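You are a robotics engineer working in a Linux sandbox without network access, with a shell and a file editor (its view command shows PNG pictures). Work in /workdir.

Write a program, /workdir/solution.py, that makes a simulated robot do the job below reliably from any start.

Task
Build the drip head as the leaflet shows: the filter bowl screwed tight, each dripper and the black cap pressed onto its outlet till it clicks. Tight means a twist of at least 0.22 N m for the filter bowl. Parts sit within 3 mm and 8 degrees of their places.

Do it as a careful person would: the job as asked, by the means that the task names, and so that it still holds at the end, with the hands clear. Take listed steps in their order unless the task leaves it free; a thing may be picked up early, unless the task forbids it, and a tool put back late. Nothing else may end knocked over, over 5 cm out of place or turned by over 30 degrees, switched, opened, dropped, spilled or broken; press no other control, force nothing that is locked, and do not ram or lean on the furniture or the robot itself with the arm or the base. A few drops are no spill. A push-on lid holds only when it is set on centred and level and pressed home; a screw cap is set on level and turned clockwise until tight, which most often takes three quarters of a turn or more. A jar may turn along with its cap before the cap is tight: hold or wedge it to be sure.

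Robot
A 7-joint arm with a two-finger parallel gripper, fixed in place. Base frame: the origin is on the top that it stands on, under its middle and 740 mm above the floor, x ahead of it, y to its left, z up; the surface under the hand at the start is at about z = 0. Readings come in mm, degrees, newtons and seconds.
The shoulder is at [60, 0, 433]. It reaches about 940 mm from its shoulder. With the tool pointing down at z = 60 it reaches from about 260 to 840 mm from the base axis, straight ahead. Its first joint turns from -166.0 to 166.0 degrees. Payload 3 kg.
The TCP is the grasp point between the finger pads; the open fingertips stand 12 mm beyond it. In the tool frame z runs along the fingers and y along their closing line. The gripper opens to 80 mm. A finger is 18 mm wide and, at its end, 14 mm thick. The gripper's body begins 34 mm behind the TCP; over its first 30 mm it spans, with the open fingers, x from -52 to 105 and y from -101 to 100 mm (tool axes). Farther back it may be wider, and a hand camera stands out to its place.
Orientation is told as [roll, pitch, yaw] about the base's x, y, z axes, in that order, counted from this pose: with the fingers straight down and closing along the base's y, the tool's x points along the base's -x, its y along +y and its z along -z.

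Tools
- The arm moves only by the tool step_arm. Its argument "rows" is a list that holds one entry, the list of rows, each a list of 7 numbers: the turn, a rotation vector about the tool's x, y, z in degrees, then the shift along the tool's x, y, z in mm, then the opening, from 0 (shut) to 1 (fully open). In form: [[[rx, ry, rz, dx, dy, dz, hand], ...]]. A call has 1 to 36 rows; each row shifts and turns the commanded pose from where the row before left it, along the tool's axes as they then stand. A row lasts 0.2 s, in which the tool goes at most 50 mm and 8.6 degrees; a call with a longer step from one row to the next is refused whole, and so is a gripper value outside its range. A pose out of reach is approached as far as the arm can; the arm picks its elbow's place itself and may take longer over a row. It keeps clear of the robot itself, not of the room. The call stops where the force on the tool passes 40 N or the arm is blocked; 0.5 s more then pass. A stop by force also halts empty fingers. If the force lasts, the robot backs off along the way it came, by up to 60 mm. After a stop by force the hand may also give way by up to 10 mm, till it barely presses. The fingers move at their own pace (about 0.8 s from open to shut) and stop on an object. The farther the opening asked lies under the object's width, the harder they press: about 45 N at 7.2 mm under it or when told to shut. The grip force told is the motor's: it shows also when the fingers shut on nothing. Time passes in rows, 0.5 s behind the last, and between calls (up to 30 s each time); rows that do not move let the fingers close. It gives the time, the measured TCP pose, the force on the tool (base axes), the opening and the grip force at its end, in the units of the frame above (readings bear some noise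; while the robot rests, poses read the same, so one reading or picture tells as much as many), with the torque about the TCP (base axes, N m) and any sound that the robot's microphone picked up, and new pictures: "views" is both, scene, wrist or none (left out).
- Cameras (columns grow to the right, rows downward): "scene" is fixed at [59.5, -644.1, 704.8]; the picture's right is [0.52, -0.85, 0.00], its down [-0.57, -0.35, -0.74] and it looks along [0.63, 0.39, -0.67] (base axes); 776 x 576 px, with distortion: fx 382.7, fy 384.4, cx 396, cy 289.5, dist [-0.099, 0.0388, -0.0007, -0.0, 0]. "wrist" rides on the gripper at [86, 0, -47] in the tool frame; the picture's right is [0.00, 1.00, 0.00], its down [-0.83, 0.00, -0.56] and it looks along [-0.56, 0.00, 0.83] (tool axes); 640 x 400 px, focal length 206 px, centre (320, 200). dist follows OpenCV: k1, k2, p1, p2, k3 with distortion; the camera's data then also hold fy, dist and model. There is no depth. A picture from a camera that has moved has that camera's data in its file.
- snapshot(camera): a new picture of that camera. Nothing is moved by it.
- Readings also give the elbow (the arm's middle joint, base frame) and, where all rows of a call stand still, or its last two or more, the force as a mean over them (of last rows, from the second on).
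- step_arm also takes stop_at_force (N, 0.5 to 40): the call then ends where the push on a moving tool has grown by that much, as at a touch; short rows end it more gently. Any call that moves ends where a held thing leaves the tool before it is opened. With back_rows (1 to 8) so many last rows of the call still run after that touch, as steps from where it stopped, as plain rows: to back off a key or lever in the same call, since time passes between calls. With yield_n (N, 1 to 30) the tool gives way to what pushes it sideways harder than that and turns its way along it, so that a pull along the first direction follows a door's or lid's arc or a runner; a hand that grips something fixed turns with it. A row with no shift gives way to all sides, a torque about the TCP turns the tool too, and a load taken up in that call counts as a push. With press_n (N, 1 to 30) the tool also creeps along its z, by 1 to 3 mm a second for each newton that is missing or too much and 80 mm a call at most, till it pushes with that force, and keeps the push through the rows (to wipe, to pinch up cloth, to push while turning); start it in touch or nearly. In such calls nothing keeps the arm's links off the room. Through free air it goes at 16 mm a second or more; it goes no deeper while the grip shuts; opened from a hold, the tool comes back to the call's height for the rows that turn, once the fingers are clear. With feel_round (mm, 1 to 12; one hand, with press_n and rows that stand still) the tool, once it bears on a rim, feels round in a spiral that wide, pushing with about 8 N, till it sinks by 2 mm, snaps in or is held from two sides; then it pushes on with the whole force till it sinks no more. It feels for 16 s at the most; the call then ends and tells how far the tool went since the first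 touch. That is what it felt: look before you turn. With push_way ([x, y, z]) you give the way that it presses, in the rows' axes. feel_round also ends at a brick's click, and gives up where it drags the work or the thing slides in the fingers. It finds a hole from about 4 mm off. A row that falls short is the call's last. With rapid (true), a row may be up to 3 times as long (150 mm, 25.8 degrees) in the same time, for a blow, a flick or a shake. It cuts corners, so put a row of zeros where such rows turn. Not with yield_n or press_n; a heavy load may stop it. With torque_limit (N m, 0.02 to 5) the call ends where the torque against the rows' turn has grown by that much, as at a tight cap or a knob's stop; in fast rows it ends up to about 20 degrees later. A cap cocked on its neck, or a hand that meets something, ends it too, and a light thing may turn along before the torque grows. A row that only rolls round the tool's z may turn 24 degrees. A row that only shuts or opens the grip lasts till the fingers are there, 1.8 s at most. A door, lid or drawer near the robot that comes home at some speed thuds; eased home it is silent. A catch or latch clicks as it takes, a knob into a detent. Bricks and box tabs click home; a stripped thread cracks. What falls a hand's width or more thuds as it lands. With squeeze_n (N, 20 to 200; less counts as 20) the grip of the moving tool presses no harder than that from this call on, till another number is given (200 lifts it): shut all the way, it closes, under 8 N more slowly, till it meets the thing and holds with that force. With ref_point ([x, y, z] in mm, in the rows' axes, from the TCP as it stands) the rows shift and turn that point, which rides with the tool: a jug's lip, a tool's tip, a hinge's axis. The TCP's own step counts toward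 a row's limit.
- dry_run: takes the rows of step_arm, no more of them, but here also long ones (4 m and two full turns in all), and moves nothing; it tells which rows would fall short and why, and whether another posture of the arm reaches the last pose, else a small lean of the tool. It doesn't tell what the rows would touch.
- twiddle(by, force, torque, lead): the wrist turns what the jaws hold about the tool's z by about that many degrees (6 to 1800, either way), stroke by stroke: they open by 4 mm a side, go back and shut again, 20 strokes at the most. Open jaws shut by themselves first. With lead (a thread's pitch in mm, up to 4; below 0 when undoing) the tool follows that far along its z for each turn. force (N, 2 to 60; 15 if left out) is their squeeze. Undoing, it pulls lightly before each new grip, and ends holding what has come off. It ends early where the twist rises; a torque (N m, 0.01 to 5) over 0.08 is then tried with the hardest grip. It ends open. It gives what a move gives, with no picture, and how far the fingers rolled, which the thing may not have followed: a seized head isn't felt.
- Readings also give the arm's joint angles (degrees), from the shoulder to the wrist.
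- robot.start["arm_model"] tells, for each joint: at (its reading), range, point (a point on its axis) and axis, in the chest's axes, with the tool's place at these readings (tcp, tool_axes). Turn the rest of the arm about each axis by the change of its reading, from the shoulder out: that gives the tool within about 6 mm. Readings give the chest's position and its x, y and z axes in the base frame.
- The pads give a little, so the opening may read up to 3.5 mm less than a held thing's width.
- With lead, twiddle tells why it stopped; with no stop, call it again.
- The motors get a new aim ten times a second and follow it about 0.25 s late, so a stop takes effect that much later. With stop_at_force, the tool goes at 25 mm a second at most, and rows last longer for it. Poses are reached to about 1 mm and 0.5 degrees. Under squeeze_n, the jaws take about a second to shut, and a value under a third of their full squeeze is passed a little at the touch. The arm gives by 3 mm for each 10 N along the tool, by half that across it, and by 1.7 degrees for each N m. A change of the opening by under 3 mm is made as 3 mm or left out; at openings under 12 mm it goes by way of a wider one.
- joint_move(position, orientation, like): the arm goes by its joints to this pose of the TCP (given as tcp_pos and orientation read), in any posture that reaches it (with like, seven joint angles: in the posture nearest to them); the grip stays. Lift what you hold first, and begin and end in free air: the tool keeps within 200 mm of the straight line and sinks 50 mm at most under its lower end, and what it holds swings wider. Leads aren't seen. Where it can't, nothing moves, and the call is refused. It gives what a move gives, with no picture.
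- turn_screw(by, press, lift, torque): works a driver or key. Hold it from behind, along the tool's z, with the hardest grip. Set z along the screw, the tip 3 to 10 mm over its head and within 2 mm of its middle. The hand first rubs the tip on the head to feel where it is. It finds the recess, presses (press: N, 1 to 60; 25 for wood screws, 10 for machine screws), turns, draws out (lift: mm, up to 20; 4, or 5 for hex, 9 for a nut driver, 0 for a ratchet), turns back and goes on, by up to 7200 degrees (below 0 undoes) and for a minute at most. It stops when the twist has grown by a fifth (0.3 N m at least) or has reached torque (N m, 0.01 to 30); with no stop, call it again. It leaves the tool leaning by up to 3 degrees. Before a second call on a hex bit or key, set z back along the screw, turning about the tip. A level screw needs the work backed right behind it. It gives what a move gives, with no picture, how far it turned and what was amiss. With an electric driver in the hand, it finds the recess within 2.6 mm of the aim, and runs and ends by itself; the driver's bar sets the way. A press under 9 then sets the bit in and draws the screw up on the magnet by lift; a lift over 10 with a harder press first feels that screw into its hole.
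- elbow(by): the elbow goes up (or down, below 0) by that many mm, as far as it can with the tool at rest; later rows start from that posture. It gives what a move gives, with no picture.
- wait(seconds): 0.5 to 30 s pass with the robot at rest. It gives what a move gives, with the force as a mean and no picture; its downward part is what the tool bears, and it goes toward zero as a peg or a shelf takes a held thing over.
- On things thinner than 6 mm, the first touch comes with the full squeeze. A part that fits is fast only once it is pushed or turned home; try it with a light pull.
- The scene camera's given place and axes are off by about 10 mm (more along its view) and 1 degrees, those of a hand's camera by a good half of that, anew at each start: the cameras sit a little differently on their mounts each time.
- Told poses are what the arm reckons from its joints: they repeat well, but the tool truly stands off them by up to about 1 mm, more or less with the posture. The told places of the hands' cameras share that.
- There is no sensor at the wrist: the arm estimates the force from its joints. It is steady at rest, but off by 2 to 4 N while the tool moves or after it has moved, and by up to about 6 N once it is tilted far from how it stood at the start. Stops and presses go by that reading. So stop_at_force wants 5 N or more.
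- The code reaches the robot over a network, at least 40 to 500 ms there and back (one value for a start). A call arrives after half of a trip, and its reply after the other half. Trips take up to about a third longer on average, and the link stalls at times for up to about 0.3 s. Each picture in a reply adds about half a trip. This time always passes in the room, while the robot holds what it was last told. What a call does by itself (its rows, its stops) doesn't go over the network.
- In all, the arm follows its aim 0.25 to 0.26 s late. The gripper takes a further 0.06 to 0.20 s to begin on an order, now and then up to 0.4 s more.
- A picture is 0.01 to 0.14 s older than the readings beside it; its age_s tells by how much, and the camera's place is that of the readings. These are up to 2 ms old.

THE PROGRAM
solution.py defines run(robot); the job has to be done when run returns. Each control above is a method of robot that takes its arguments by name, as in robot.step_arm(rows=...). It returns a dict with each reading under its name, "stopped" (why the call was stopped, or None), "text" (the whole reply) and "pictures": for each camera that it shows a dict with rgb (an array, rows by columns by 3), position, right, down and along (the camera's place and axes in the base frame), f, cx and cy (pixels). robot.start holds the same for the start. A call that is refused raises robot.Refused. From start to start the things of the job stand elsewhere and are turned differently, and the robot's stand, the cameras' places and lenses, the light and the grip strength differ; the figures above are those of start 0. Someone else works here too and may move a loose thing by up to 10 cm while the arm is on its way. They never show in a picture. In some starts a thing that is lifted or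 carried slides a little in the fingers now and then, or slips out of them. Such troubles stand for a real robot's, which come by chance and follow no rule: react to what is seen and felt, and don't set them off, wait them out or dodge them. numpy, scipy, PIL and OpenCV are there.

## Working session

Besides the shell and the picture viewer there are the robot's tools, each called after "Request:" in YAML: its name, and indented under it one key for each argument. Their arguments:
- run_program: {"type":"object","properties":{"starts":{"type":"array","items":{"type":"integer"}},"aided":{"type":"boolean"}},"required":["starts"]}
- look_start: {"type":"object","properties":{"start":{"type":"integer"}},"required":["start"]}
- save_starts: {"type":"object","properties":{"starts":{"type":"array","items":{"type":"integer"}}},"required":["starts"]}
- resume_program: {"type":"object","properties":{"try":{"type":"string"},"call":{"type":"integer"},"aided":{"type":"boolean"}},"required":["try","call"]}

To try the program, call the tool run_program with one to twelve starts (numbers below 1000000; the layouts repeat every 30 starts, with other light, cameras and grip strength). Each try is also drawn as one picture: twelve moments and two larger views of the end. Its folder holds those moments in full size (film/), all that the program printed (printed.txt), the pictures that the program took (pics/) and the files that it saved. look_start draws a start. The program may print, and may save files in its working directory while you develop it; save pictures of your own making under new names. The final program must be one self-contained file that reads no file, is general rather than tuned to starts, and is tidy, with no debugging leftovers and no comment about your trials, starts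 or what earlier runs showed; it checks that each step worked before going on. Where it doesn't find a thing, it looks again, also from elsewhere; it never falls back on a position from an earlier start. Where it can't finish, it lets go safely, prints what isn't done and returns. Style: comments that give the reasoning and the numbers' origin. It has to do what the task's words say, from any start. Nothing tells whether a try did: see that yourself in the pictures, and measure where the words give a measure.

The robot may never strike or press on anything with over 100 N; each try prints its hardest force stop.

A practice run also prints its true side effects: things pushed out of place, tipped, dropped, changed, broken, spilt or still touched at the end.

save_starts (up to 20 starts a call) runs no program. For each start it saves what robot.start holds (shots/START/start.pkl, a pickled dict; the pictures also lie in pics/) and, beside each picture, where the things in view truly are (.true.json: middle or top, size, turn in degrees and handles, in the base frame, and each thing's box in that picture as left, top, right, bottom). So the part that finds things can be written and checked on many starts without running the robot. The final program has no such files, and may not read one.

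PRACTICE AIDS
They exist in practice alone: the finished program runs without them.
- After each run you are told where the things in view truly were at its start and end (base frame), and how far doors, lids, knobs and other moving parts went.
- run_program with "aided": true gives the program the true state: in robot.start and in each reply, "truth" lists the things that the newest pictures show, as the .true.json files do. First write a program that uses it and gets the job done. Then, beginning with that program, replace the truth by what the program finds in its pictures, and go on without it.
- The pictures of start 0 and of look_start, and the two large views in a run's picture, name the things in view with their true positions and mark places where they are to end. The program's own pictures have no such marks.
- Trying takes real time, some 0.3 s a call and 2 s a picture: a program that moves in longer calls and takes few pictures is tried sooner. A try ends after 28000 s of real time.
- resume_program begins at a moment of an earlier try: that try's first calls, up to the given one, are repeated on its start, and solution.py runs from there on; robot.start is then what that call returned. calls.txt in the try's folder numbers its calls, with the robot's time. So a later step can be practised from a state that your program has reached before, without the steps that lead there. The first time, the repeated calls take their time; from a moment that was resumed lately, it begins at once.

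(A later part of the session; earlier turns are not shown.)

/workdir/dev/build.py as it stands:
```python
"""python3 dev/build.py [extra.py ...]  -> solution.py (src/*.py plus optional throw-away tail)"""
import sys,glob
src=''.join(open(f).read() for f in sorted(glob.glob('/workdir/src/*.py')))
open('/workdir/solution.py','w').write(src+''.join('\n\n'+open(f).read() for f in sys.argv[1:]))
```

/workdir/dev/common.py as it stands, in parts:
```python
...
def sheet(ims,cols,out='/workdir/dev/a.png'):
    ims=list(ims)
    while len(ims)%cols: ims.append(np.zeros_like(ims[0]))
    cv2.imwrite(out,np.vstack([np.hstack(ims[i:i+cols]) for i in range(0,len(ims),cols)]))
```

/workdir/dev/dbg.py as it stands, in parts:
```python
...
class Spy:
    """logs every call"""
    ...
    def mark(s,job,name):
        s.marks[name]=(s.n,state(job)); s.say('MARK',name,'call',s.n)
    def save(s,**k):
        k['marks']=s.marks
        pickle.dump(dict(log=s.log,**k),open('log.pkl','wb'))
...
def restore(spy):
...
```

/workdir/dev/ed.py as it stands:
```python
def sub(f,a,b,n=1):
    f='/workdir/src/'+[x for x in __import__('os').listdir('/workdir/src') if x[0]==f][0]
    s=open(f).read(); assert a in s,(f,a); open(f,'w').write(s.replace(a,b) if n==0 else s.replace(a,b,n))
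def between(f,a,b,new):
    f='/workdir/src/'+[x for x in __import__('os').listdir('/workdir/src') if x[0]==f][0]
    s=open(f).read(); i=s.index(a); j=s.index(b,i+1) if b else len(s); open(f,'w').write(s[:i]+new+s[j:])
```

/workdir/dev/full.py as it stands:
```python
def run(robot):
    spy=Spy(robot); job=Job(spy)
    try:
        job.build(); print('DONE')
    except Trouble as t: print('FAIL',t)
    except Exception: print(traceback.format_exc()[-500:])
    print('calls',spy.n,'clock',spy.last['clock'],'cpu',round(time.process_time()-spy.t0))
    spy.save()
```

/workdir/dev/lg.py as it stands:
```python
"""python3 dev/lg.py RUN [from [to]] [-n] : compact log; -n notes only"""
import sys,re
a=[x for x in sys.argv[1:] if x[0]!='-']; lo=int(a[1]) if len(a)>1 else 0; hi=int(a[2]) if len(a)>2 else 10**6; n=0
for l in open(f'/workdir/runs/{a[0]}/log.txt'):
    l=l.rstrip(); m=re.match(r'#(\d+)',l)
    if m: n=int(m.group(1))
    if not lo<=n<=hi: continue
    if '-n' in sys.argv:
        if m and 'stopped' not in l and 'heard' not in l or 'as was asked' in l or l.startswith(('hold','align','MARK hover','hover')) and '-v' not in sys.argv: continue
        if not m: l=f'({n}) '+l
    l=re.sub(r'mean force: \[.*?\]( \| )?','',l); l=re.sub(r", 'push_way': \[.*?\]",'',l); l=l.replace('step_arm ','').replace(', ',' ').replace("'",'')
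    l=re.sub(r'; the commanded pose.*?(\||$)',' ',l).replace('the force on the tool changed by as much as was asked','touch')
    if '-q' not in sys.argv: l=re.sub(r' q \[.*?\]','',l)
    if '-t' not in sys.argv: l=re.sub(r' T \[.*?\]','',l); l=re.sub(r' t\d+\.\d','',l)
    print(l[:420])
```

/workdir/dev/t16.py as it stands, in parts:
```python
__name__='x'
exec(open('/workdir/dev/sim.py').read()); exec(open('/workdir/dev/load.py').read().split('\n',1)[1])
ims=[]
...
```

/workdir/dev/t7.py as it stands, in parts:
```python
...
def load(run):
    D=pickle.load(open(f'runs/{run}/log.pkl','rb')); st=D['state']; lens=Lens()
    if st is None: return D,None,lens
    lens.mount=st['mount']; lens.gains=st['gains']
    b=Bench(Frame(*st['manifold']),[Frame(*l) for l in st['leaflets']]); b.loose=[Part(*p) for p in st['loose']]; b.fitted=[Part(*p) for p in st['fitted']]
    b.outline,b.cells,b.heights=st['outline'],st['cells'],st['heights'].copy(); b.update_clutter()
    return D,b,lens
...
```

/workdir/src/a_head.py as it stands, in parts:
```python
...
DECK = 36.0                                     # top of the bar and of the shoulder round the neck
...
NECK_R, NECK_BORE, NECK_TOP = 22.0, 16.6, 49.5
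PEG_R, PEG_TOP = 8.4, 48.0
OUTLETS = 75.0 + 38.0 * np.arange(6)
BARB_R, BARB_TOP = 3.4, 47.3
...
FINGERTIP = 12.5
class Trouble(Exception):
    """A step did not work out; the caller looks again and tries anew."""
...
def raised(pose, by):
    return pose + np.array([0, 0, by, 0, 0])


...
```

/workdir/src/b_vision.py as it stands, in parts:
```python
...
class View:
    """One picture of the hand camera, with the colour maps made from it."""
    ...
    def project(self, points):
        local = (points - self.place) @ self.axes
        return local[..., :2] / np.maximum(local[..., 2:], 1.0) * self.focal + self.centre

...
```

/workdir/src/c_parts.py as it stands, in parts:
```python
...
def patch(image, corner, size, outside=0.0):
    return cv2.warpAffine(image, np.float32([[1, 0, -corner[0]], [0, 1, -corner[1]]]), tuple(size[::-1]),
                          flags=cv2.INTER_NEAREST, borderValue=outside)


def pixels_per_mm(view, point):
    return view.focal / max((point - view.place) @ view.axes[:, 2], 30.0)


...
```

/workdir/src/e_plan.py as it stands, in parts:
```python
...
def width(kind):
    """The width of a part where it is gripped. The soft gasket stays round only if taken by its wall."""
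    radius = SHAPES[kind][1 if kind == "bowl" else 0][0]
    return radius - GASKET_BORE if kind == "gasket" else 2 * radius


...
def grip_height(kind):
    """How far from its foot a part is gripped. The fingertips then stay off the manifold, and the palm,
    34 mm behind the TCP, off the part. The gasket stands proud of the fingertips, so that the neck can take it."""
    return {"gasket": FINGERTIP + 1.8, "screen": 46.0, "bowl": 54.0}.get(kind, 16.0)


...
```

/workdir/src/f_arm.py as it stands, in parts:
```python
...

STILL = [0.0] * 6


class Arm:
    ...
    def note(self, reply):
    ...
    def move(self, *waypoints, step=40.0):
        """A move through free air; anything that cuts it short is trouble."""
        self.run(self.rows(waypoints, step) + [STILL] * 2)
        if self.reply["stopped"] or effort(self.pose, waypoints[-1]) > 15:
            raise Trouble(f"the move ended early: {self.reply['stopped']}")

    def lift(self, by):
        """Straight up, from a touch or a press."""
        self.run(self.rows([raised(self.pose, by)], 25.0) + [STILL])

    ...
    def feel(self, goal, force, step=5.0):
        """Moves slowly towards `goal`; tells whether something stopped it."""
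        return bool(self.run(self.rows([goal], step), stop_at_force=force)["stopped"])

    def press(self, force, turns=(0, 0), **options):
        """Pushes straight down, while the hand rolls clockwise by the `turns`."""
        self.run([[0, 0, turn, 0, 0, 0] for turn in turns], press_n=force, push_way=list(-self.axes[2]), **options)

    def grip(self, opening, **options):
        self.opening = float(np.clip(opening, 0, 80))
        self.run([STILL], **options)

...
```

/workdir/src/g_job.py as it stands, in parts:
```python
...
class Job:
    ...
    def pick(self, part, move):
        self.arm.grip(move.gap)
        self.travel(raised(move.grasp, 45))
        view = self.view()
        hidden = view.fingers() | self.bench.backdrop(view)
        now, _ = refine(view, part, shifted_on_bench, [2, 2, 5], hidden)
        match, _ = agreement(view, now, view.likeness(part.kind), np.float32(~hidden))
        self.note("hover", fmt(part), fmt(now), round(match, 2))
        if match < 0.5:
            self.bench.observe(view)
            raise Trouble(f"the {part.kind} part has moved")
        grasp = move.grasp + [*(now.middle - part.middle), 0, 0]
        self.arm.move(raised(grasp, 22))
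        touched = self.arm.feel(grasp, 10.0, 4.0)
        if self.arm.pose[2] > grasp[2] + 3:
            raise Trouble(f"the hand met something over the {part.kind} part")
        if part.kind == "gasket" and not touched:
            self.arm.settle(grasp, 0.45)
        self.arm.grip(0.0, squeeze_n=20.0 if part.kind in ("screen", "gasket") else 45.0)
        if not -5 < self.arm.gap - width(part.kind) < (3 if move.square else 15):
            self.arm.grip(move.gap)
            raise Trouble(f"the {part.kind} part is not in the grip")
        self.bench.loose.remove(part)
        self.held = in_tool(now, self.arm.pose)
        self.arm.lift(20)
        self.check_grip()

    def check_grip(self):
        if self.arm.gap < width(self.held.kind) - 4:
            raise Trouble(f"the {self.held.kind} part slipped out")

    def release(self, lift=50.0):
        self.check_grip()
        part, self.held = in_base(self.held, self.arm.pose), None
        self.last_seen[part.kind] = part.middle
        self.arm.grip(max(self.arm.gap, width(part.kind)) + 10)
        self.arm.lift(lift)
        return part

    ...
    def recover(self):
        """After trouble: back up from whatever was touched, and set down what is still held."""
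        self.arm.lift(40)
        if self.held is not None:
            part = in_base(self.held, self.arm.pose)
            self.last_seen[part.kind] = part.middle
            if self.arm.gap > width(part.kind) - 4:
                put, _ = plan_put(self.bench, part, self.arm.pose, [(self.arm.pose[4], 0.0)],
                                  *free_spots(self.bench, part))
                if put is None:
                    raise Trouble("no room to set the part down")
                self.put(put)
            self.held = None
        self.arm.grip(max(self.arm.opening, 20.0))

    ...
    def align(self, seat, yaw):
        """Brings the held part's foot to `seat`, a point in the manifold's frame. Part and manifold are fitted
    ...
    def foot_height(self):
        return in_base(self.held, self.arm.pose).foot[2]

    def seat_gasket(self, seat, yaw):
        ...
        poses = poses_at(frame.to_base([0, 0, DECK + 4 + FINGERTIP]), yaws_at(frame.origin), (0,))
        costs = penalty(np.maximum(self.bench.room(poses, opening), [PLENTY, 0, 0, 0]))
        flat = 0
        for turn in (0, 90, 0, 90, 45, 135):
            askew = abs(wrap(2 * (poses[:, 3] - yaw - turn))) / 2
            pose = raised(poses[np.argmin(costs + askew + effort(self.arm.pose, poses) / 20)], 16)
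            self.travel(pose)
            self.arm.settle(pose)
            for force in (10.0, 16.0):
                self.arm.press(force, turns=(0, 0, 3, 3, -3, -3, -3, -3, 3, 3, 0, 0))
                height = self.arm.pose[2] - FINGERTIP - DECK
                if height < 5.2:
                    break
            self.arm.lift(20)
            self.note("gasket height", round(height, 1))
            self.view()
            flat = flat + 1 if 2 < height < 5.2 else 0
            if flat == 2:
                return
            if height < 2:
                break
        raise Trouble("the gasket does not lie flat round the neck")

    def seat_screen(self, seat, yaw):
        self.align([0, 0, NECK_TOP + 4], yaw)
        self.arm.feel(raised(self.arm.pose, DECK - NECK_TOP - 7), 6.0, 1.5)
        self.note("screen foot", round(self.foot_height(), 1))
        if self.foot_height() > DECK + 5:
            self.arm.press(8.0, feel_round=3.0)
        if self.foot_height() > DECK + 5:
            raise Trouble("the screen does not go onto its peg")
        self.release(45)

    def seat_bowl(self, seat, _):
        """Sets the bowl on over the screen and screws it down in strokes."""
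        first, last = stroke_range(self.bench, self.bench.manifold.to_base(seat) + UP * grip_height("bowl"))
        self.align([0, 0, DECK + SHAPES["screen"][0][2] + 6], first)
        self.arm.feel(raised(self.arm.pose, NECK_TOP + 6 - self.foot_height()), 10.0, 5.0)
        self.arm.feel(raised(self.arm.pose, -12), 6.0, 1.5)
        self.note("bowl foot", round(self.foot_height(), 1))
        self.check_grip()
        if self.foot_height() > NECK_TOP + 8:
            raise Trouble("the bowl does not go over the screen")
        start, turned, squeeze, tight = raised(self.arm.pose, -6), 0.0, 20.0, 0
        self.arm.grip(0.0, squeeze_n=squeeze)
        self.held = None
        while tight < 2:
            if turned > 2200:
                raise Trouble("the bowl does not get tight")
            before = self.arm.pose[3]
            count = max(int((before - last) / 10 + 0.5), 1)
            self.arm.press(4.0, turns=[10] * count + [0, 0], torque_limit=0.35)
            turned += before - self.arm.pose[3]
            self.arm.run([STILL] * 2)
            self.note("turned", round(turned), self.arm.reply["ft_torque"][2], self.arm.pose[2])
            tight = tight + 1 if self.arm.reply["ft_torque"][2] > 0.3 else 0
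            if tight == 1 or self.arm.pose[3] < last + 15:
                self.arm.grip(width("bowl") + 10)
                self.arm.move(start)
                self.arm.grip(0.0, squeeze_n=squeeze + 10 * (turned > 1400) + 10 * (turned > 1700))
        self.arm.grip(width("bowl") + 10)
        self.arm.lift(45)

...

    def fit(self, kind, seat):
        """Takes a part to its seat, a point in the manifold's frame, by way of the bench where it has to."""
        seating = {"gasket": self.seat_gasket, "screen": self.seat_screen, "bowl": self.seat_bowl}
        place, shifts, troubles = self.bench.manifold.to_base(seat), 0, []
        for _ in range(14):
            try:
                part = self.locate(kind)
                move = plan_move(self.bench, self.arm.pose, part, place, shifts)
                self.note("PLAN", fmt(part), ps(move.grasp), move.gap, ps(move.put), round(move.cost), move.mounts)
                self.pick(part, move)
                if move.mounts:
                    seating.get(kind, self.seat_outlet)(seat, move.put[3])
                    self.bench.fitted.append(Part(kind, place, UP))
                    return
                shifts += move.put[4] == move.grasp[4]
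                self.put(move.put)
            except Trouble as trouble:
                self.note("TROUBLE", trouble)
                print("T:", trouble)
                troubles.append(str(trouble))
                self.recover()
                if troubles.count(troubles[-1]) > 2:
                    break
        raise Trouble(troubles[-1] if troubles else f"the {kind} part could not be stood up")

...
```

```bash
cd /workdir && cat > /tmp/e.py <<'EOF'
exec(open('/workdir/dev/ed.py').read())
between('f','    def press(self','    def grip(self','''    def push(self, height, force, twist=0.0):
        """Pushes down, wriggling by `twist`, till the TCP bears with `force` at or above `height`. The arm's
        give is the spring: unlike a force control, it does not lunge when the thing yields."""
        count = int((self.pose[2] - height + force * GIVE) / 0.8) + 1
        turns = np.diff(twist * np.sin(np.arange(count + 1) * np.pi / 4))
        self.run([[0, 0, turn, *(-0.8 * self.axes[2])] for turn in turns] + [STILL] * 2, stop_at_force=force)

    def seek_hole(self):
        self.run([STILL] * 2, press_n=8.0, push_way=list(-self.axes[2]), feel_round=3.0)

    def screw(self, angle, step, torque):
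        """Rolls clockwise along the bowl's thread, bearing on it with about 2 N; tells whether the twist ended it."""
        count = max(round(abs(angle) / step), 1)
        rows = [[0, 0, 0, 0, 0, 2 * GIVE]] + [[0, 0, angle / count, 0, 0, angle / count / 360 * PITCH]] * count
        return bool(self.run(rows + [STILL], torque_limit=torque)["stopped"])

''')
sub('f','STILL = [0.0] * 6\n','STILL = [0.0] * 6\nGIVE = 0.3      # mm that the arm gives for each newton along the tool\n')
sub('a','PEG_R, PEG_TOP','PITCH = 3.0                                     # of the neck\'s thread\nPEG_R, PEG_TOP')
sub('e','FINGERTIP + 1.8','FINGERTIP + 1.2')
sub('g','''            for force in (10.0, 16.0):
                self.arm.press(force, turns=(0, 0, 3, 3, -3, -3, -3, -3, 3, 3, 0, 0))
                height = self.arm.pose[2] - FINGERTIP - DECK
                if height < 5.2:
                    break
            self.arm.lift(20)
''','''            self.arm.push(DECK + 4 + FINGERTIP, 24.0, twist=5.0)
            height = self.arm.pose[2] - FINGERTIP - DECK
            self.arm.lift(26)
''')
sub('g','''        self.arm.grip(0.0, squeeze_n=20.0 if part.kind in ("screen", "gasket") else 45.0)
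        if not -5 < self.arm.gap - width(part.kind) < (3 if move.square else 15):''','''        self.arm.grip(3.5 if part.kind == "gasket" else 0.0, squeeze_n=20.0 if part.kind in ("screen", "gasket") else 45.0)
        if not self.holds(part.kind) or self.arm.gap > width(part.kind) + (3 if move.square else 15):''')
between('g','    def check_grip','    def release','''    def holds(self, kind):
        return self.arm.gap > max(width(kind) - 5, 1.5) and self.arm.reply["grasp_force"] > 3

    def check_grip(self):
        if not self.holds(self.held.kind):
            raise Trouble(f"the {self.held.kind} part slipped out")

''')
sub('g','if self.arm.gap > width(part.kind) - 4:','if self.holds(part.kind):')
sub('g','self.arm.press(8.0, feel_round=3.0)','self.arm.seek_hole()')
between('g','        start, turned, squeeze, tight','    def fit(self','''        start, turned, snug = raised(self.arm.pose, -6), 0.0, False
        self.held = None
        while True:
            before = self.arm.pose[3]
            self.arm.grip(0.0, squeeze_n=40.0 if snug else 25.0)
            stopped = self.arm.screw(24.0, 0.8, 0.42) if snug else self.arm.screw(before - last, 10.0, 0.3)
            turned += before - self.arm.pose[3]
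            self.note("turned", round(turned), stopped, self.arm.reply["ft_torque"][2], self.arm.pose[2])
            tight, snug = snug and stopped, not snug and (stopped or turned > 1200)
            self.arm.grip(width("bowl") + 10)
            if tight:
                break
            if turned > 2200:
                raise Trouble("the bowl does not get tight")
            self.arm.move(start)
        self.arm.lift(40)
        self.arm.grip(20.0)
        self.arm.feel(raised(self.arm.pose, -25), 6.0, 1.5)
        self.note("bowl top", self.arm.pose[2] - FINGERTIP)
        self.arm.lift(20)

    def seat_outlet(self, seat, yaw):
        self.align([*seat[:2], BARB_TOP + 4], yaw)
        self.arm.snaps = 0
        self.arm.feel(raised(self.arm.pose, -12), 6.0, 1.2)
        self.note("outlet touch", round(self.foot_height(), 1))
        if self.foot_height() > BARB_TOP - 2:
            self.arm.seek_hole()
        self.arm.push(self.arm.pose[2] - self.foot_height() + DECK - 2, 25.0)
        self.note("outlet foot", round(self.foot_height(), 1), self.arm.snaps)
        if not self.arm.snaps:
            raise Trouble(f"the {self.held.kind} part did not click")
        self.release(40)

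''')
EOF
python3 /tmp/e.py; cat dev/e7.py; cat > dev/res.py <<'EOF'
def run(robot):
    spy=Spy(robot); job=restore(spy)
    try:
        steps = [("gasket", (0, 0, DECK)), ("screen", (0, 0, DECK)), ("bowl", (0, 0, DECK + 4))]+[(kind, (x, 0, DECK)) for kind, x in zip(job.order, OUTLETS)]
        for kind, seat in steps[len(job.bench.fitted):][:NSTEPS]:
            spy.mark(job, "step%d" % len(job.bench.fitted)); job.fit(kind, np.array(seat, float))
        print('DONE')
    except Trouble as t: print('FAIL',t)
    except Exception: print(traceback.format_exc()[-500:])
    print('calls',spy.n,'clock',spy.last['clock'],'cpu',round(time.process_time()-spy.t0))
    spy.save()
EOF
python3 dev/build.py dev/dbg.py dev/full.py
```

```text
def run(robot):
    spy=Spy(robot); arm=Arm(spy); arm.opening=16.
    def tell(tag):
        o=spy.snapshot(camera='wrist'); g=[t for t in o['truth'] if 'gasket' in t['name']]
        print(tag,[((np.array(t['centre'])-arm.pose[:3]).round(0).tolist(),t['tilt']) for t in g],arm.pose[2],arm.gap)
    low=arm.pose.copy()
    arm.lift(10); tell('stuck?')
    for sq in (20.,45.):
        arm.move(raised(low,.7)); arm.grip(0.,squeeze_n=sq); arm.grip(16.); arm.lift(10); tell('regrip')
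    arm.move(raised(low,.7)); arm.grip(30.); arm.lift(10); tell('wide')
    arm.move(raised(low,3)); arm.feel(raised(low,-3),6.,1.); arm.lift(10); tell('tap')
    arm.move(raised(low,4)); arm.run([[-5,0,0,0,0,0]]*2+[STILL]*2); tell('roll-'); arm.run([[5,0,0,0,0,0]]*2+[STILL]*2); arm.lift(10); tell('after')
    arm.move(raised(low,4)); arm.run([[5,0,0,0,0,0]]*2+[STILL]*2); tell('roll+'); arm.run([[-5,0,0,0,0,0]]*2+[STILL]*2); arm.lift(10); tell('after')
    spy.save()
```

Request:
run_program:
  starts: [2,3,8]
  aided: true

```text
start 2: the program ran to its end; ended at 649 s after 283 calls; force stops 0; side effects: none; picture: runs/033_start2/film.png
truly, at the start (base frame, mm): filter screen middle [686.0, 80.0, 31.0], turned 118.0 degrees; rubber gasket middle [836.0, -84.0, 12.0], turned 94.0 degrees; filter bowl middle [685.0, -44.0, 27.0], turned -1.0 degrees; blue dripper middle [709.0, 319.0, 10.0], turned 10.0 degrees; red dripper middle [775.0, 147.0, 10.0], turned 131.0 degrees; blanking cap middle [836.0, 69.0, 10.0], turned 98.0 degrees; yellow dripper middle [827.0, 133.0, 10.0], turned 119.0 degrees; red dripper middle [765.0, 278.0, 10.0], turned 16.0 degrees; green dripper middle [826.0, -12.0, 10.0], turned -73.0 degrees; leaflet middle [426.0, 86.0, 133.0], turned 74.0 degrees
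truly, at the end (base frame, mm): blue dripper middle [631.0, 122.0, 51.0], turned -104.0 degrees; red dripper middle [775.0, 147.0, 10.0], turned 131.0 degrees; red dripper middle [765.0, 278.0, 10.0], turned 16.0 degrees; green dripper middle [826.0, -12.0, 10.0], turned -73.0 degrees; long axle sleeve middle [728.0, 470.0, 19.0], turned 94.0 degrees; nylon sheave middle [802.0, 490.0, 8.0], turned 94.0 degrees; short collar middle [723.0, 535.0, 6.0], turned 94.0 degrees; nylon sheave middle [795.0, 580.0, 8.0], turned 94.0 degrees; short collar middle [720.0, 590.0, 6.0], turned 94.0 degrees; cap nut middle [794.0, 675.0, 11.0], turned 94.0 degrees; cap nut middle [732.0, 701.0, 11.0], turned 94.0 degrees; leaflet middle [426.0, 86.0, 133.0], turned 74.0 degrees
T: no clear route
T: no clear route
T: no clear route
FAIL no clear route
calls 283 clock 649.0 cpu 16

start 3: the program ran to its end; ended at 1059 s after 513 calls; force stops 1, the hardest at 49 N; side effects: none; picture: runs/033_start3/film.png
truly, at the start (base frame, mm): filter screen middle [680.0, 97.0, 31.0], turned -60.0 degrees; rubber gasket middle [747.0, -171.0, 12.0], turned 87.0 degrees; filter bowl middle [568.0, -175.0, 27.0], turned -4.0 degrees; blue dripper middle [677.0, -85.0, 10.0], turned -103.0 degrees; red dripper middle [626.0, 61.0, 10.0], turned 24.0 degrees; blanking cap middle [600.0, 338.0, 10.0], turned -17.0 degrees; yellow dripper middle [806.0, -91.0, 10.0], turned 84.0 degrees; red dripper middle [591.0, -92.0, 10.0], turned -26.0 degrees; green dripper middle [771.0, -244.0, 10.0], turned 42.0 degrees
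truly, at the end (base frame, mm): rubber gasket middle [565.0, -16.0, 38.0], turned 94.0 degrees; filter bowl middle [565.0, -16.0, 75.0], turned -90.0 degrees; red dripper middle [571.0, 96.0, 51.0], turned -125.0 degrees; blanking cap middle [573.0, 134.0, 46.0], turned -14.0 degrees; yellow dripper middle [705.0, 150.0, 10.0], turned 135.0 degrees; red dripper middle [684.0, -46.0, 10.0], turned -100.0 degrees; green dripper middle [771.0, -244.0, 10.0], turned 42.0 degrees; long axle sleeve middle [707.0, 392.0, 19.0], turned 87.0 degrees; nylon sheave middle [783.0, 403.0, 8.0], turned 87.0 degrees; leaflet middle [381.0, 146.0, 133.0], turned 79.0 degrees; short collar middle [710.0, 457.0, 6.0], turned 87.0 degrees; short collar middle [713.0, 511.0, 6.0], turned 87.0 degrees
T: the black part has moved
T: the yellow part is not in the grip
T: the yellow part did not click
T: the yellow part did not click
T: the yellow part did not click
FAIL the yellow part did not click
calls 513 clock 1058.5 cpu 23

start 8: the program ran to its end; ended at 914 s after 460 calls; force stops 2, the hardest at 41 N; side effects: none; picture: runs/033_start8/film.png
truly, at the start (base frame, mm): filter screen middle [559.0, 22.0, 31.0], turned -169.0 degrees; rubber gasket middle [736.0, -47.0, 12.0], turned 87.0 degrees; filter bowl middle [663.0, 137.0, 27.0], turned 0.0 degrees; blue dripper middle [759.0, 289.0, 10.0], turned 67.0 degrees; red dripper middle [587.0, -56.0, 10.0], turned -83.0 degrees; blanking cap middle [718.0, 198.0, 10.0], turned 10.0 degrees; yellow dripper middle [671.0, 239.0, 10.0], turned -179.0 degrees; red dripper middle [799.0, 72.0, 10.0], turned -177.0 degrees; green dripper middle [760.0, 123.0, 10.0], turned 24.0 degrees; leaflet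 middle [371.0, 123.0, 133.0], turned 95.0 degrees; ignition lead boot middle [148.0, 276.0, 7.0], turned 87.0 degrees; ignition lead boot middle [145.0, 217.0, 7.0], turned 87.0 degrees
truly, at the end (base frame, mm): rubber gasket middle [553.0, 108.0, 38.0], turned 85.0 degrees; filter bowl middle [553.0, 107.0, 75.0], turned -92.0 degrees; blue dripper middle [557.0, 182.0, 51.0], turned 149.0 degrees; red dripper middle [647.0, -66.0, 10.0], turned -171.0 degrees; blanking cap middle [560.0, 258.0, 46.0], turned 22.0 degrees; yellow dripper middle [562.0, 296.0, 51.0], turned -99.0 degrees; red dripper middle [558.0, 220.0, 51.0], turned 124.0 degrees; green dripper middle [760.0, 123.0, 10.0], turned 24.0 degrees; long axle sleeve middle [693.0, 516.0, 19.0], turned 87.0 degrees; leaflet middle [371.0, 123.0, 133.0], turned 95.0 degrees; nylon sheave middle [768.0, 527.0, 8.0], turned 87.0 degrees; short collar middle [696.0, 581.0, 6.0], turned 87.0 degrees; nylon sheave middle [773.0, 617.0, 8.0], turned 87.0 degrees; short collar middle [698.0, 636.0, 6.0], turned 87.0 degrees
T: the move ended early: stopped in row 20: the arm was blocked (upper arm on something outside); the commanded pose is now the measured one
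T: the move ended early: stopped in row 15: the held thing left the tool; the commanded pose is now the measured one
T: the move ended early: stopped in row 12: the arm was blocked (upper arm on something outside); the commanded pose is now the measured one
T: the move ended early: stopped in row 5: the held thing left the tool; the commanded pose is now the measured one
T: no way to take the red part
T: no way to take the red part
T: no way to take the red part
FAIL no way to take the red part
calls 460 clock 913.7 cpu 21
```

```bash
cd /workdir && python3 dev/lg.py 033_start3 -n | grep -v MARK | cut -c1-170
```

```text
(35) bowl(568.7,-203.4,27.2|5 m0.90 c0.29) gasket(755.1,-191.2,2.0|up m0.58 c0.29) blue(675.5,-90.4,10.0|up m0.82 c0.94) red(629.5,61.5,10.0|up m0.88 c1.00) red(589.5,-95
(37) PLAN gasket(746.8,-172.4,12.0|up m0.87 c1.00) [748.7 -146.9 23.7 -4.1 0.0] 14.0 [565.7 8.5 66.2 -1.9 0.0] 21 True
(70) gasket height 4.0
#74 31 {stop_at_force: 24.0} [566.8 -16.9 52.8] [0.0 0.0 90.7] F [0.0 -1.1 2.0] gap 49.0 0.1 stops so far: 1 the hardest at 49 N | stopped in row 25: the force on the too
(75) gasket height 4.3
(78) PLAN screen(679.9,96.5,31.0|up m0.84 c1.00) [679.9 96.5 46.0 83.8 0.0] 40.0 [564.8 -17.0 82.0 88.1 0.0] 5 True
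(95) screen foot 36.0
(99) PLAN bowl(568.4,-175.5,27.2|-4 m0.94 c1.00) [587.8 -176.9 26.2 -4.2 45.0] 64.0 [716.1 2.8 54.5 95.2 -48.0] 23 False
(118) PLAN bowl(716.5,2.6,35.0|up m0.93 c1.00) [716.5 2.6 54.0 105.2 0.0] 64.0 [564.8 -17.0 94.0 103.1 0.0] 5 True
(131) bowl foot 49.4
(133) turned 120 False 0.02 102.0
(137) turned 241 False -0.05 94.4
(141) turned 361 False -0.17 94.6
(145) turned 482 False -0.07 96.6
(149) turned 602 False -0.06 96.5
(153) turned 722 False -0.16 96.4
(157) turned 843 False -0.13 94.6
(161) turned 963 False -0.12 94.6
#165 14 {torque_limit: 0.3} [566.6 -16.9 95.6] [-0.4 -0.4 -11.7] F [-2.4 0.4 0.5] gap 49.9 24.7 stops so far: 1 the hardest at 49 N | stopped in row 14: the torque grew b
(165) turned 1078 True -0.63 95.6
#169 32 {torque_limit: 0.42} [564.7 -15.4 97.0] [0.0 0.8 101.8] F [-1.3 0.8 0.3] gap 50.2 25.8 stops so far: 1 the hardest at 49 N | stopped in row 5: the torque grew by 
(169) turned 1079 True -0.38 97.0
(173) bowl top 110.4
(176) PLAN blue(675.9,-89.9,10.0|78 m0.80 c1.00) [676.3 -88.0 15.8 77.6 -20.0] 34.0 [713.4 -51.1 15.8 80.0 -20.0] 12 False
(191) PLAN blue(714.1,-55.3,10.0|80 m0.85 c1.00) [715.3 -48.9 15.9 80.2 50.0] 34.0 [711.3 -58.0 18.1 70.4 -34.0] 10 False
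(214) PLAN blue(711.9,-53.3,10.0|up m0.71 c0.93) [711.9 -53.3 16.0 55.3 20.0] 34.0 [568.9 57.9 52.0 51.5 20.0] 14 True
(228) outlet touch 45.0
(229) outlet foot 35.2 1
(233) PLAN red(589.5,-95.5,10.0|67 m0.94 c1.00) [590.3 -93.7 16.3 96.8 -30.0] 46.0 [714.6 -51.8 16.3 70.0 -30.0] 78 False
(249) PLAN red(630.2,61.9,10.0|-156 m0.76 c1.00) [628.4 61.1 16.3 23.8 30.0] 34.0 [720.7 84.7 16.3 90.0 30.0] 32 False
(266) PLAN red(713.7,-54.5,10.0|39 m0.75 c1.00) [715.3 -53.3 13.5 39.4 0.0] 34.0 [713.4 -51.1 13.5 80.0 0.0] 4 False
(281) PLAN red(722.1,86.9,10.0|-89 m0.77 c1.00) [722.2 80.4 15.9 -89.4 50.0] 34.0 [718.3 82.1 18.1 62.5 -34.0] 19 False
(303) PLAN red(712.4,-53.7,10.0|80 m0.71 c1.00) [713.5 -47.2 15.9 80.4 50.0] 34.0 [711.3 -58.0 18.1 70.4 -34.0] 10 False
(324) PLAN red(719.8,85.9,10.0|up m0.84 c0.84) [719.8 85.9 16.0 37.4 0.0] 34.0 [571.0 95.8 52.0 40.6 0.0] 6 True
(340) outlet touch 39.1
#341 18 {stop_at_force: 25.0} [572.9 97.4 52.1] [0.2 1.0 40.5] F [-8.5 0.3 22.7] gap 19.2 26.2 heard: snap | stops so far: 1 the hardest at 49 N
(341) outlet foot 35.1 1
(345) PLAN black(600.6,337.6,10.0|up m0.92 c1.00) [600.6 337.6 16.0 47.0 0.0] 34.0 [573.0 133.8 52.0 44.6 0.0] 10 True
(348) TROUBLE the black part has moved
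(352) PLAN black(675.1,289.4,10.0|up m0.95 c1.00) [675.1 289.4 16.0 70.2 0.0] 34.0 [573.0 133.8 52.0 74.6 0.0] 6 True
(366) outlet touch 46.1
#367 2 {press_n: 8.0 feel_round: 3.0} [573.7 135.0 53.0] [0.4 -0.5 74.6] F [-1.4 -2.3 2.6] gap 19.5 25.5 the tool went since the first touch: [-0.5 0.3 -8.8] | stops so f
(368) outlet foot 34.7 1
(388) PLAN yellow(806.9,-87.9,10.0|90 m0.74 c0.79) [807.0 -81.4 16.4 89.5 40.0] 34.0 [711.6 -57.2 20.4 70.4 -34.0] 35 False
(409) PLAN yellow(757.6,-39.0,10.0|up m0.85 c0.90) [757.6 -39.0 16.0 71.8 0.0] 34.0 [575.1 171.7 52.0 78.4 0.0] 8 True
(416) TROUBLE the yellow part is not in the grip
(426) PLAN yellow(757.0,-38.4,10.0|up m0.83 c0.90) [757.0 -38.4 16.0 56.8 0.0] 34.0 [575.1 171.7 52.0 63.4 0.0] 8 True
(443) outlet touch 49.6
#444 2 {press_n: 8.0 feel_round: 3.0} [571.6 169.5 62.8] [0.1 0.7 63.8] F [-1.2 -1.9 0.8] gap 19.2 26.1 the tool went since the first touch: [-3.5 -1.3 -0.6] | stops so f
(445) outlet foot 48.8 0
(445) TROUBLE the yellow part did not click
(457) PLAN yellow(699.0,144.4,10.0|up m0.81 c1.00) [699.0 144.4 16.0 57.7 0.0] 34.0 [575.1 171.7 52.0 63.4 0.0] 4 True
(472) outlet touch 49.2
(474) outlet foot 45.2 0
(474) TROUBLE the yellow part did not click
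(486) PLAN yellow(698.9,144.7,10.0|up m0.82 c1.00) [698.9 144.7 16.0 57.8 0.0] 34.0 [575.1 171.7 52.0 63.4 0.0] 4 True
(503) outlet touch 49.9
(505) outlet foot 36.3 0
(505) TROUBLE the yellow part did not click
```

```bash
cd /workdir && python3 dev/lg.py 033_start3 388 446 | cut -c1-150; python3 dev/lg.py 033_start3 66 75 | cut -c1-250; cat > dev/tr.py <<'EOF'
"""python3 dev/tr.py RUN word : changes of the truth of things with that word"""
import sys,pickle
D=pickle.load(open(f'/workdir/runs/{sys.argv[1]}/log.pkl','rb')); seen=set(); lo=int(sys.argv[3]) if len(sys.argv)>3 else 0; hi=int(sys.argv[4]) if len(sys.argv)>4 else 1e9
for i,e in enumerate(D['log']):
    for t in e['truth'] or []:
        k=(t['name'],*t['centre'],t.get('tilt'),t['yaw'])
        if sys.argv[2] in t['name'] and k not in seen and lo<=e['n']<=hi: seen.add(k); print(f"#{e['n']} pic{i}",t['name'][:6],[round(x) for x in t['centre']],'tilt',t.get('tilt'),'yaw',t['yaw'])
EOF
python3 dev/tr.py 033_start3 yellow
```

```text
#388 snap 79
PLAN yellow(806.9,-87.9,10.0|90 m0.74 c0.79) [807.0 -81.4 16.4 89.5 40.0] 34.0 [711.6 -57.2 20.4 70.4 -34.0] 35 False
#389 1  [721.8 -135.9 176.6] [-0.1 0.0 63.4] F [-1.5 -0.5 0.6] gap 33.6 0.0 stops so far: 1 the hardest at 49 N
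#390 16  [806.5 -81.7 60.8] [0.2 40.2 89.6] F [0.4 -1.2 -1.7] gap 33.6 0.0 stops so far: 1 the hardest at 49 N
#391 snap 80
hover yellow(806.9,-87.9,10.0|90 m0.74 c0.79) yellow(806.2,-86.4,10.0|85 m1.00 c0.00) 0.69
#392 3  [806.1 -79.7 38.8] [-0.2 39.8 89.4] F [-0.4 -1.1 -1.0] gap 33.6 0.1 stops so far: 1 the hardest at 49 N
#393 6 {stop_at_force: 10.0} [806.3 -80.0 16.2] [0.2 40.2 89.6] F [0.3 -1.0 0.4] gap 33.6 0.0 stops so far: 1 the hardest at 49 N
#394 1 {squeeze_n: 45.0} [806.3 -80.1 16.2] [0.2 40.2 89.6] F [0.1 -1.0 0.6] gap 18.9 25.8 stops so far: 1 the hardest at 49 N
#395 2  [806.0 -79.7 35.9] [0.2 40.2 89.6] F [-0.9 -0.8 -1.2] gap 18.9 25.6 stops so far: 1 the hardest at 49 N
#396 20  [711.6 -57.0 40.5] [-0.1 -34.1 70.5] F [-1.3 -1.9 -0.9] gap 18.9 26.5 stops so far: 1 the hardest at 49 N
#397 elbow  {by: 100} [711.7 -57.2 40.5] [-0.1 -34.1 70.5] F [-1.3 -0.9 -0.4] gap 18.9 25.9 out of reach approached as far as the arm can: row 1 | sto
#398 snap 81
#399 3  [711.9 -58.7 34.1] [0.5 -34.1 70.4] F [-7.6 -0.3 14.2] gap 18.9 25.7 stops so far: 1 the hardest at 49 N
#400 10 {stop_at_force: 7.0} [712.1 -59.2 34.4] [0.0 -33.9 70.3] F [-1.9 -1.2 3.5] gap 18.9 26.0 stops so far: 1 the hardest at 49 N | stopped in row 
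#401 1  [712.2 -58.7 35.0] [-0.6 -33.8 70.6] F [-0.1 -1.6 3.5] gap 29.4 0.0 stops so far: 1 the hardest at 49 N
#402 3  [711.6 -58.1 83.6] [0.0 -33.8 70.3] F [-0.5 -0.7 -0.3] gap 29.8 0.0 stops so far: 1 the hardest at 49 N
#403 11  [738.0 11.6 113.2] [-0.1 14.9 70.1] F [-1.5 -1.1 -0.5] gap 29.8 0.1 stops so far: 1 the hardest at 49 N
#404 elbow  {by: 100} [737.5 11.8 112.8] [-0.2 14.9 70.1] F [-0.2 -0.7 -0.6] gap 29.8 0.2 out of reach approached as far as the arm can: row 1 | stops
#405 snap 82
#406 7  [780.8 29.1 163.7] [0.3 14.7 71.6] F [-1.0 -2.1 0.6] gap 29.8 0.0 stops so far: 1 the hardest at 49 N
#407 snap 83
#408 7  [698.7 -51.6 176.9] [0.0 0.1 70.2] F [-1.6 -1.5 -0.4] gap 29.8 0.0 stops so far: 1 the hardest at 49 N
#409 snap 84
PLAN yellow(757.6,-39.0,10.0|up m0.85 c0.90) [757.6 -39.0 16.0 71.8 0.0] 34.0 [575.1 171.7 52.0 78.4 0.0] 8 True
#410 1  [698.8 -51.5 176.7] [0.0 0.2 70.2] F [-1.5 -1.3 -0.2] gap 33.9 0.1 stops so far: 1 the hardest at 49 N
#411 8  [757.5 -39.3 60.3] [-0.1 -0.1 71.9] F [-0.4 -0.9 0.6] gap 33.9 0.0 stops so far: 1 the hardest at 49 N
#412 snap 85
hover yellow(757.6,-39.0,10.0|up m0.85 c0.90) yellow(757.7,-37.8,10.0|up m1.00 c0.00) 0.76
#413 3  [757.8 -37.7 38.8] [-0.1 -0.1 71.9] F [-0.1 -2.1 -0.7] gap 33.9 0.0 stops so far: 1 the hardest at 49 N
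#414 6 {stop_at_force: 10.0} [757.9 -37.5 15.9] [-0.1 -0.1 71.9] F [-0.3 -0.6 -0.3] gap 33.9 0.0 stops so far: 1 the hardest at 49 N
#415 1 {squeeze_n: 45.0} [758.0 -37.3 16.1] [0.0 0.4 71.9] F [-0.2 -0.6 -0.1] gap 23.7 25.7 stops so far: 1 the hardest at 49 N
#416 1  [757.9 -37.4 16.0] [0.0 0.4 71.9] F [-0.5 -1.0 -0.6] gap 33.9 0.1 stops so far: 1 the hardest at 49 N
TROUBLE the yellow part is not in the grip
#417 3  [757.5 -38.0 56.0] [0.2 0.2 71.9] F [-1.1 -2.1 -0.7] gap 33.9 0.1 stops so far: 1 the hardest at 49 N
#418 1  [757.5 -37.8 55.8] [0.2 0.2 71.9] F [-1.1 -2.2 -0.6] gap 33.9 0.1 stops so far: 1 the hardest at 49 N
#419 8  [780.2 28.6 112.7] [-0.1 14.8 71.5] F [-1.8 -1.7 -1.8] gap 33.9 0.1 stops so far: 1 the hardest at 49 N
#420 snap 86
#421 6  [780.8 30.3 172.1] [0.3 15.0 72.1] F [-1.4 -0.5 -0.4] gap 33.9 0.0 stops so far: 1 the hardest at 49 N
#422 snap 87
#423 8  [743.6 153.0 172.4] [-0.2 14.9 53.5] F [-1.3 -1.8 -0.4] gap 33.9 0.1 stops so far: 1 the hardest at 49 N
#424 snap 88
#425 10  [761.0 -72.8 173.1] [0.0 15.0 63.5] F [-1.2 -0.6 -0.8] gap 33.9 0.0 stops so far: 1 the hardest at 49 N
#426 snap 89
PLAN yellow(757.0,-38.4,10.0|up m0.83 c0.90) [757.0 -38.4 16.0 56.8 0.0] 34.0 [575.1 171.7 52.0 63.4 0.0] 8 True
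#427 1  [760.9 -72.6 173.1] [0.0 15.0 63.5] F [-1.2 -0.8 -0.8] gap 33.9 0.2 stops so far: 1 the hardest at 49 N
#428 10  [756.5 -38.6 60.7] [-0.1 0.3 56.7] F [-0.4 -1.2 0.8] gap 33.9 0.1 stops so far: 1 the hardest at 49 N
#429 snap 90
hover yellow(757.0,-38.4,10.0|up m0.83 c0.90) yellow(756.8,-38.7,10.0|up m1.00 c0.00) 0.84
#430 3  [756.8 -38.7 38.2] [-0.1 -0.2 57.2] F [-1.7 -1.0 -1.1] gap 33.9 0.0 stops so far: 1 the hardest at 49 N
#431 6 {stop_at_force: 10.0} [757.0 -38.8 16.3] [0.0 -0.2 56.7] F [-1.1 -2.2 0.3] gap 33.9 0.2 stops so far: 1 the hardest at 49 N
#432 1 {squeeze_n: 45.0} [756.9 -38.7 15.5] [-0.1 0.3 56.7] F [-1.2 -2.2 0.1] gap 19.2 26.2 stops so far: 1 the hardest at 49 N
#433 2  [756.6 -38.5 36.1] [0.3 0.2 56.7] F [-0.5 -1.3 0.0] gap 19.2 26.1 stops so far: 1 the hardest at 49 N
#434 20  [576.2 171.8 74.3] [-0.1 0.2 63.1] F [-1.6 -0.9 1.2] gap 19.2 26.3 stops so far: 1 the hardest at 49 N
#435 snap 91
hold [-0.1  0.1 15.5] [ 0.005 -0.    -1.   ] -> [-1.   0.1 14. ] [ 0.02 -0.   -1.  ] 0.18
align [-0.2  0.2 -0.1] 43 [-1.3 -0.5 -9.1  0.3  0.9]
#436 3  [574.6 171.3 65.1] [-0.1 1.0 63.5] F [-1.0 -1.8 -0.1] gap 19.2 25.8 stops so far: 1 the hardest at 49 N
#437 snap 92
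hold [-1.   0.1 14. ] [ 0.02 -0.   -1.  ] -> [-1.1  0.1 13.8] [ 0.023 -0.    -1.   ] 0.18
align [ 0.1  0.  -0.1] 23 [ 0.4 -0.3 -0.1 -0.1  0.3]
#438 2  [574.6 171.3 65.1] [-0.1 1.0 63.5] F [-1.0 -1.7 0.1] gap 19.2 25.8 stops so far: 1 the hardest at 49 N
#439 2  [575.5 170.8 64.9] [0.0 1.0 63.5] F [-1.5 -1.7 -0.3] gap 19.2 26.1 stops so far: 1 the hardest at 49 N
#440 2  [575.6 170.8 65.0] [0.0 1.0 63.5] F [-1.5 -1.7 -0.4] gap 19.2 25.9 stops so far: 1 the hardest at 49 N
#441 2  [574.5 171.1 65.1] [-0.1 1.0 63.5] F [-1.2 -1.9 -0.3] gap 19.2 26.4 stops so far: 1 the hardest at 49 N
#442 2  [574.5 171.1 65.0] [0.0 1.0 63.5] F [-0.8 -1.7 -0.3] gap 19.2 25.8 stops so far: 1 the hardest at 49 N
MARK hover_yellow_189 call 442
#443 10 {stop_at_force: 6.0} [575.1 170.4 63.4] [0.0 1.0 63.5] F [-1.9 -1.3 0.9] gap 19.2 25.7 stops so far: 1 the hardest at 49 N | stopped in row 4:
outlet touch 49.6
#444 2 {press_n: 8.0 feel_round: 3.0} [571.6 169.5 62.8] [0.1 0.7 63.8] F [-1.2 -1.9 0.8] gap 19.2 26.1 the tool went since the first touch: [-3.5 -1.
#445 31 {stop_at_force: 25.0} [572.0 169.5 62.6] [0.1 0.7 63.8] F [-1.2 -1.1 0.6] gap 19.2 26.7 stops so far: 1 the hardest at 49 N | stopped in row 1
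outlet foot 48.8 0
TROUBLE the yellow part did not click
#446 3  [571.4 169.8 102.4] [0.1 0.7 63.8] F [-0.4 -1.2 0.2] gap 19.2 25.8 stops so far: 1 the hardest at 49 N
#66 1  [565.7 8.7 87.4] [0.2 -0.6 -1.8] F [0.5 -1.2 -0.2] gap 49.3 0.2 
#67 5  [566.3 -16.3 69.3] [0.0 0.0 -1.8] F [-0.5 -1.3 -0.5] gap 49.3 0.1 
#68 2  [566.1 -16.5 68.0] [0.0 0.0 -1.8] F [-0.6 -1.0 -0.7] gap 49.3 0.0
#69 31 {stop_at_force: 24.0} [568.1 -16.7 52.5] [0.0 -0.4 1.0] F [-3.3 -0.9 19.0] gap 49.0 0.0 
#70 3  [566.5 -16.9 70.6] [0.0 -0.1 1.6] F [-1.1 -0.7 -0.9] gap 49.3 0.1
gasket height 4.0
#71 snap 18
#72 11  [566.0 -15.8 91.3] [0.1 0.0 44.7] F [-0.7 -1.3 -0.2] gap 49.3 0.0 
#73 11  [566.3 -16.6 67.9] [0.1 0.0 88.3] F [0.4 -1.6 0.5] gap 49.3 0.1 
#74 31 {stop_at_force: 24.0} [566.8 -16.9 52.8] [0.0 0.0 90.7] F [0.0 -1.1 2.0] gap 49.0 0.1 stops so far: 1 the hardest at 49 N | stopped in row 25: the force on the tool passed its limit at 49 N (the readings are from after the stop) 
#75 3  [567.4 -16.7 78.7] [0.0 0.0 90.6] F [0.1 -0.7 0.6] gap 49.3 0.1 stops so far: 1 the hardest at 49 N
gasket height 4.3
#3 pic0 yellow [806, -91, 10] tilt 90 yaw 84.0
#398 pic81 yellow [712, -55, 27] tilt 164 yaw -110.0
#405 pic82 yellow [755, -41, 10] tilt 90 yaw 139.0
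#420 pic86 yellow [754, -41, 10] tilt 90 yaw 140.0
#435 pic91 yellow [574, 169, 69] tilt 90 yaw 154.0
#437 pic92 yellow [573, 169, 60] tilt 89 yaw 158.0
#448 pic93 yellow [696, 141, 29] tilt 91 yaw 132.0
#455 pic94 yellow [696, 142, 10] tilt 90 yaw 138.0
#466 pic97 yellow [573, 169, 69] tilt 90 yaw 153.0
#468 pic98 yellow [573, 168, 60] tilt 89 yaw 159.0
#477 pic99 yellow [695, 140, 31] tilt 97 yaw 93.0
#484 pic100 yellow [696, 142, 10] tilt 90 yaw 136.0
#495 pic103 yellow [574, 169, 68] tilt 90 yaw 156.0
#497 pic104 yellow [573, 169, 60] tilt 89 yaw 159.0
#508 pic105 yellow [695, 141, 31] tilt 130 yaw 50.0
```

```bash
cd /workdir && cat dev/common.py; cat > dev/crop.py <<'EOF'
"""python3 dev/crop.py RUN word i j k : zoomed crops round the true thing"""
exec(open('/workdir/dev/load.py').read())
D,st,b,lens=load(sys.argv[1]); ims=[]
for i in map(int,sys.argv[3:]):
    e=D['log'][i]; v=View(e['pic'],e['gap'],lens)
    for t in [t for t in e['truth'] if sys.argv[2] in t['name']][:2]:
        c=np.array(t['centre']); p=v.project(c); r=int(max(t['size'])*0.95*pixels_per_mm(v,c))
        im=cv2.resize(patch(np.ascontiguousarray(v.raw[...,::-1]),np.int32(p)-r,(2*r,2*r)),(250,250),interpolation=cv2.INTER_CUBIC)
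        cv2.putText(im,f'{i} {2*r}px',(5,20),0,.6,(255,0,255),2); ims.append(im)
sheet(ims,min(len(ims),5))
EOF
python3 dev/crop.py 033_start3 yellow 79 80 81 84 85 89 90 91 92 94
```

```text
import pickle,time,sys,glob,os
exec(''.join(open(f).read() for f in sorted(glob.glob('/workdir/src/*.py'))))
NAMES={'filter screen':'screen','rubber gasket':'gasket','filter bowl':'bowl','blanking cap':'black','blue dripper':'blue','red dripper':'red','green dripper':'green','yellow dripper':'yellow'}
def true_part(t):
    k=NAMES[t['name']]; c=np.array(t['centre'],float)
    if t['tilt']<10: ax=UP
    else: ax=lying_axis(k,t['yaw']+(0. if k=='bowl' else 180.))
    return Part(k,c-ax*SHAPES[k][-1][2]/2,ax)
def tile(v,p,size=300,like=True):
    px=v.project(np.vstack(p.rims())); c=(px.min(0)+px.max(0))/2; h=np.ptp(px,axis=0).max()*0.75+4; s=size/2/h
    M=np.float32([[s,0,size/2-s*c[0]],[0,s,size/2-s*c[1]]])
    a=cv2.warpAffine(np.ascontiguousarray(v.raw[...,::-1]),M,(size,size),flags=cv2.INTER_CUBIC)
    for e,_ in part_edges(v,p):
        for q in v.project(e[:,:3]): cv2.circle(a,tuple(np.int32((q-c)*s+size/2+.5)),1,(255,0,255),-1)
    if not like: return a
    b=cv2.cvtColor(np.uint8(cv2.warpAffine(v.likeness(p.kind),M,(size,size))*255),cv2.COLOR_GRAY2BGR)
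    return np.hstack([a,cv2.resize(b,(size//2,size))])
def sheet(ims,cols,out='/workdir/dev/a.png'):
    ims=list(ims)
    while len(ims)%cols: ims.append(np.zeros_like(ims[0]))
    cv2.imwrite(out,np.vstack([np.hstack(ims[i:i+cols]) for i in range(0,len(ims),cols)]))
```

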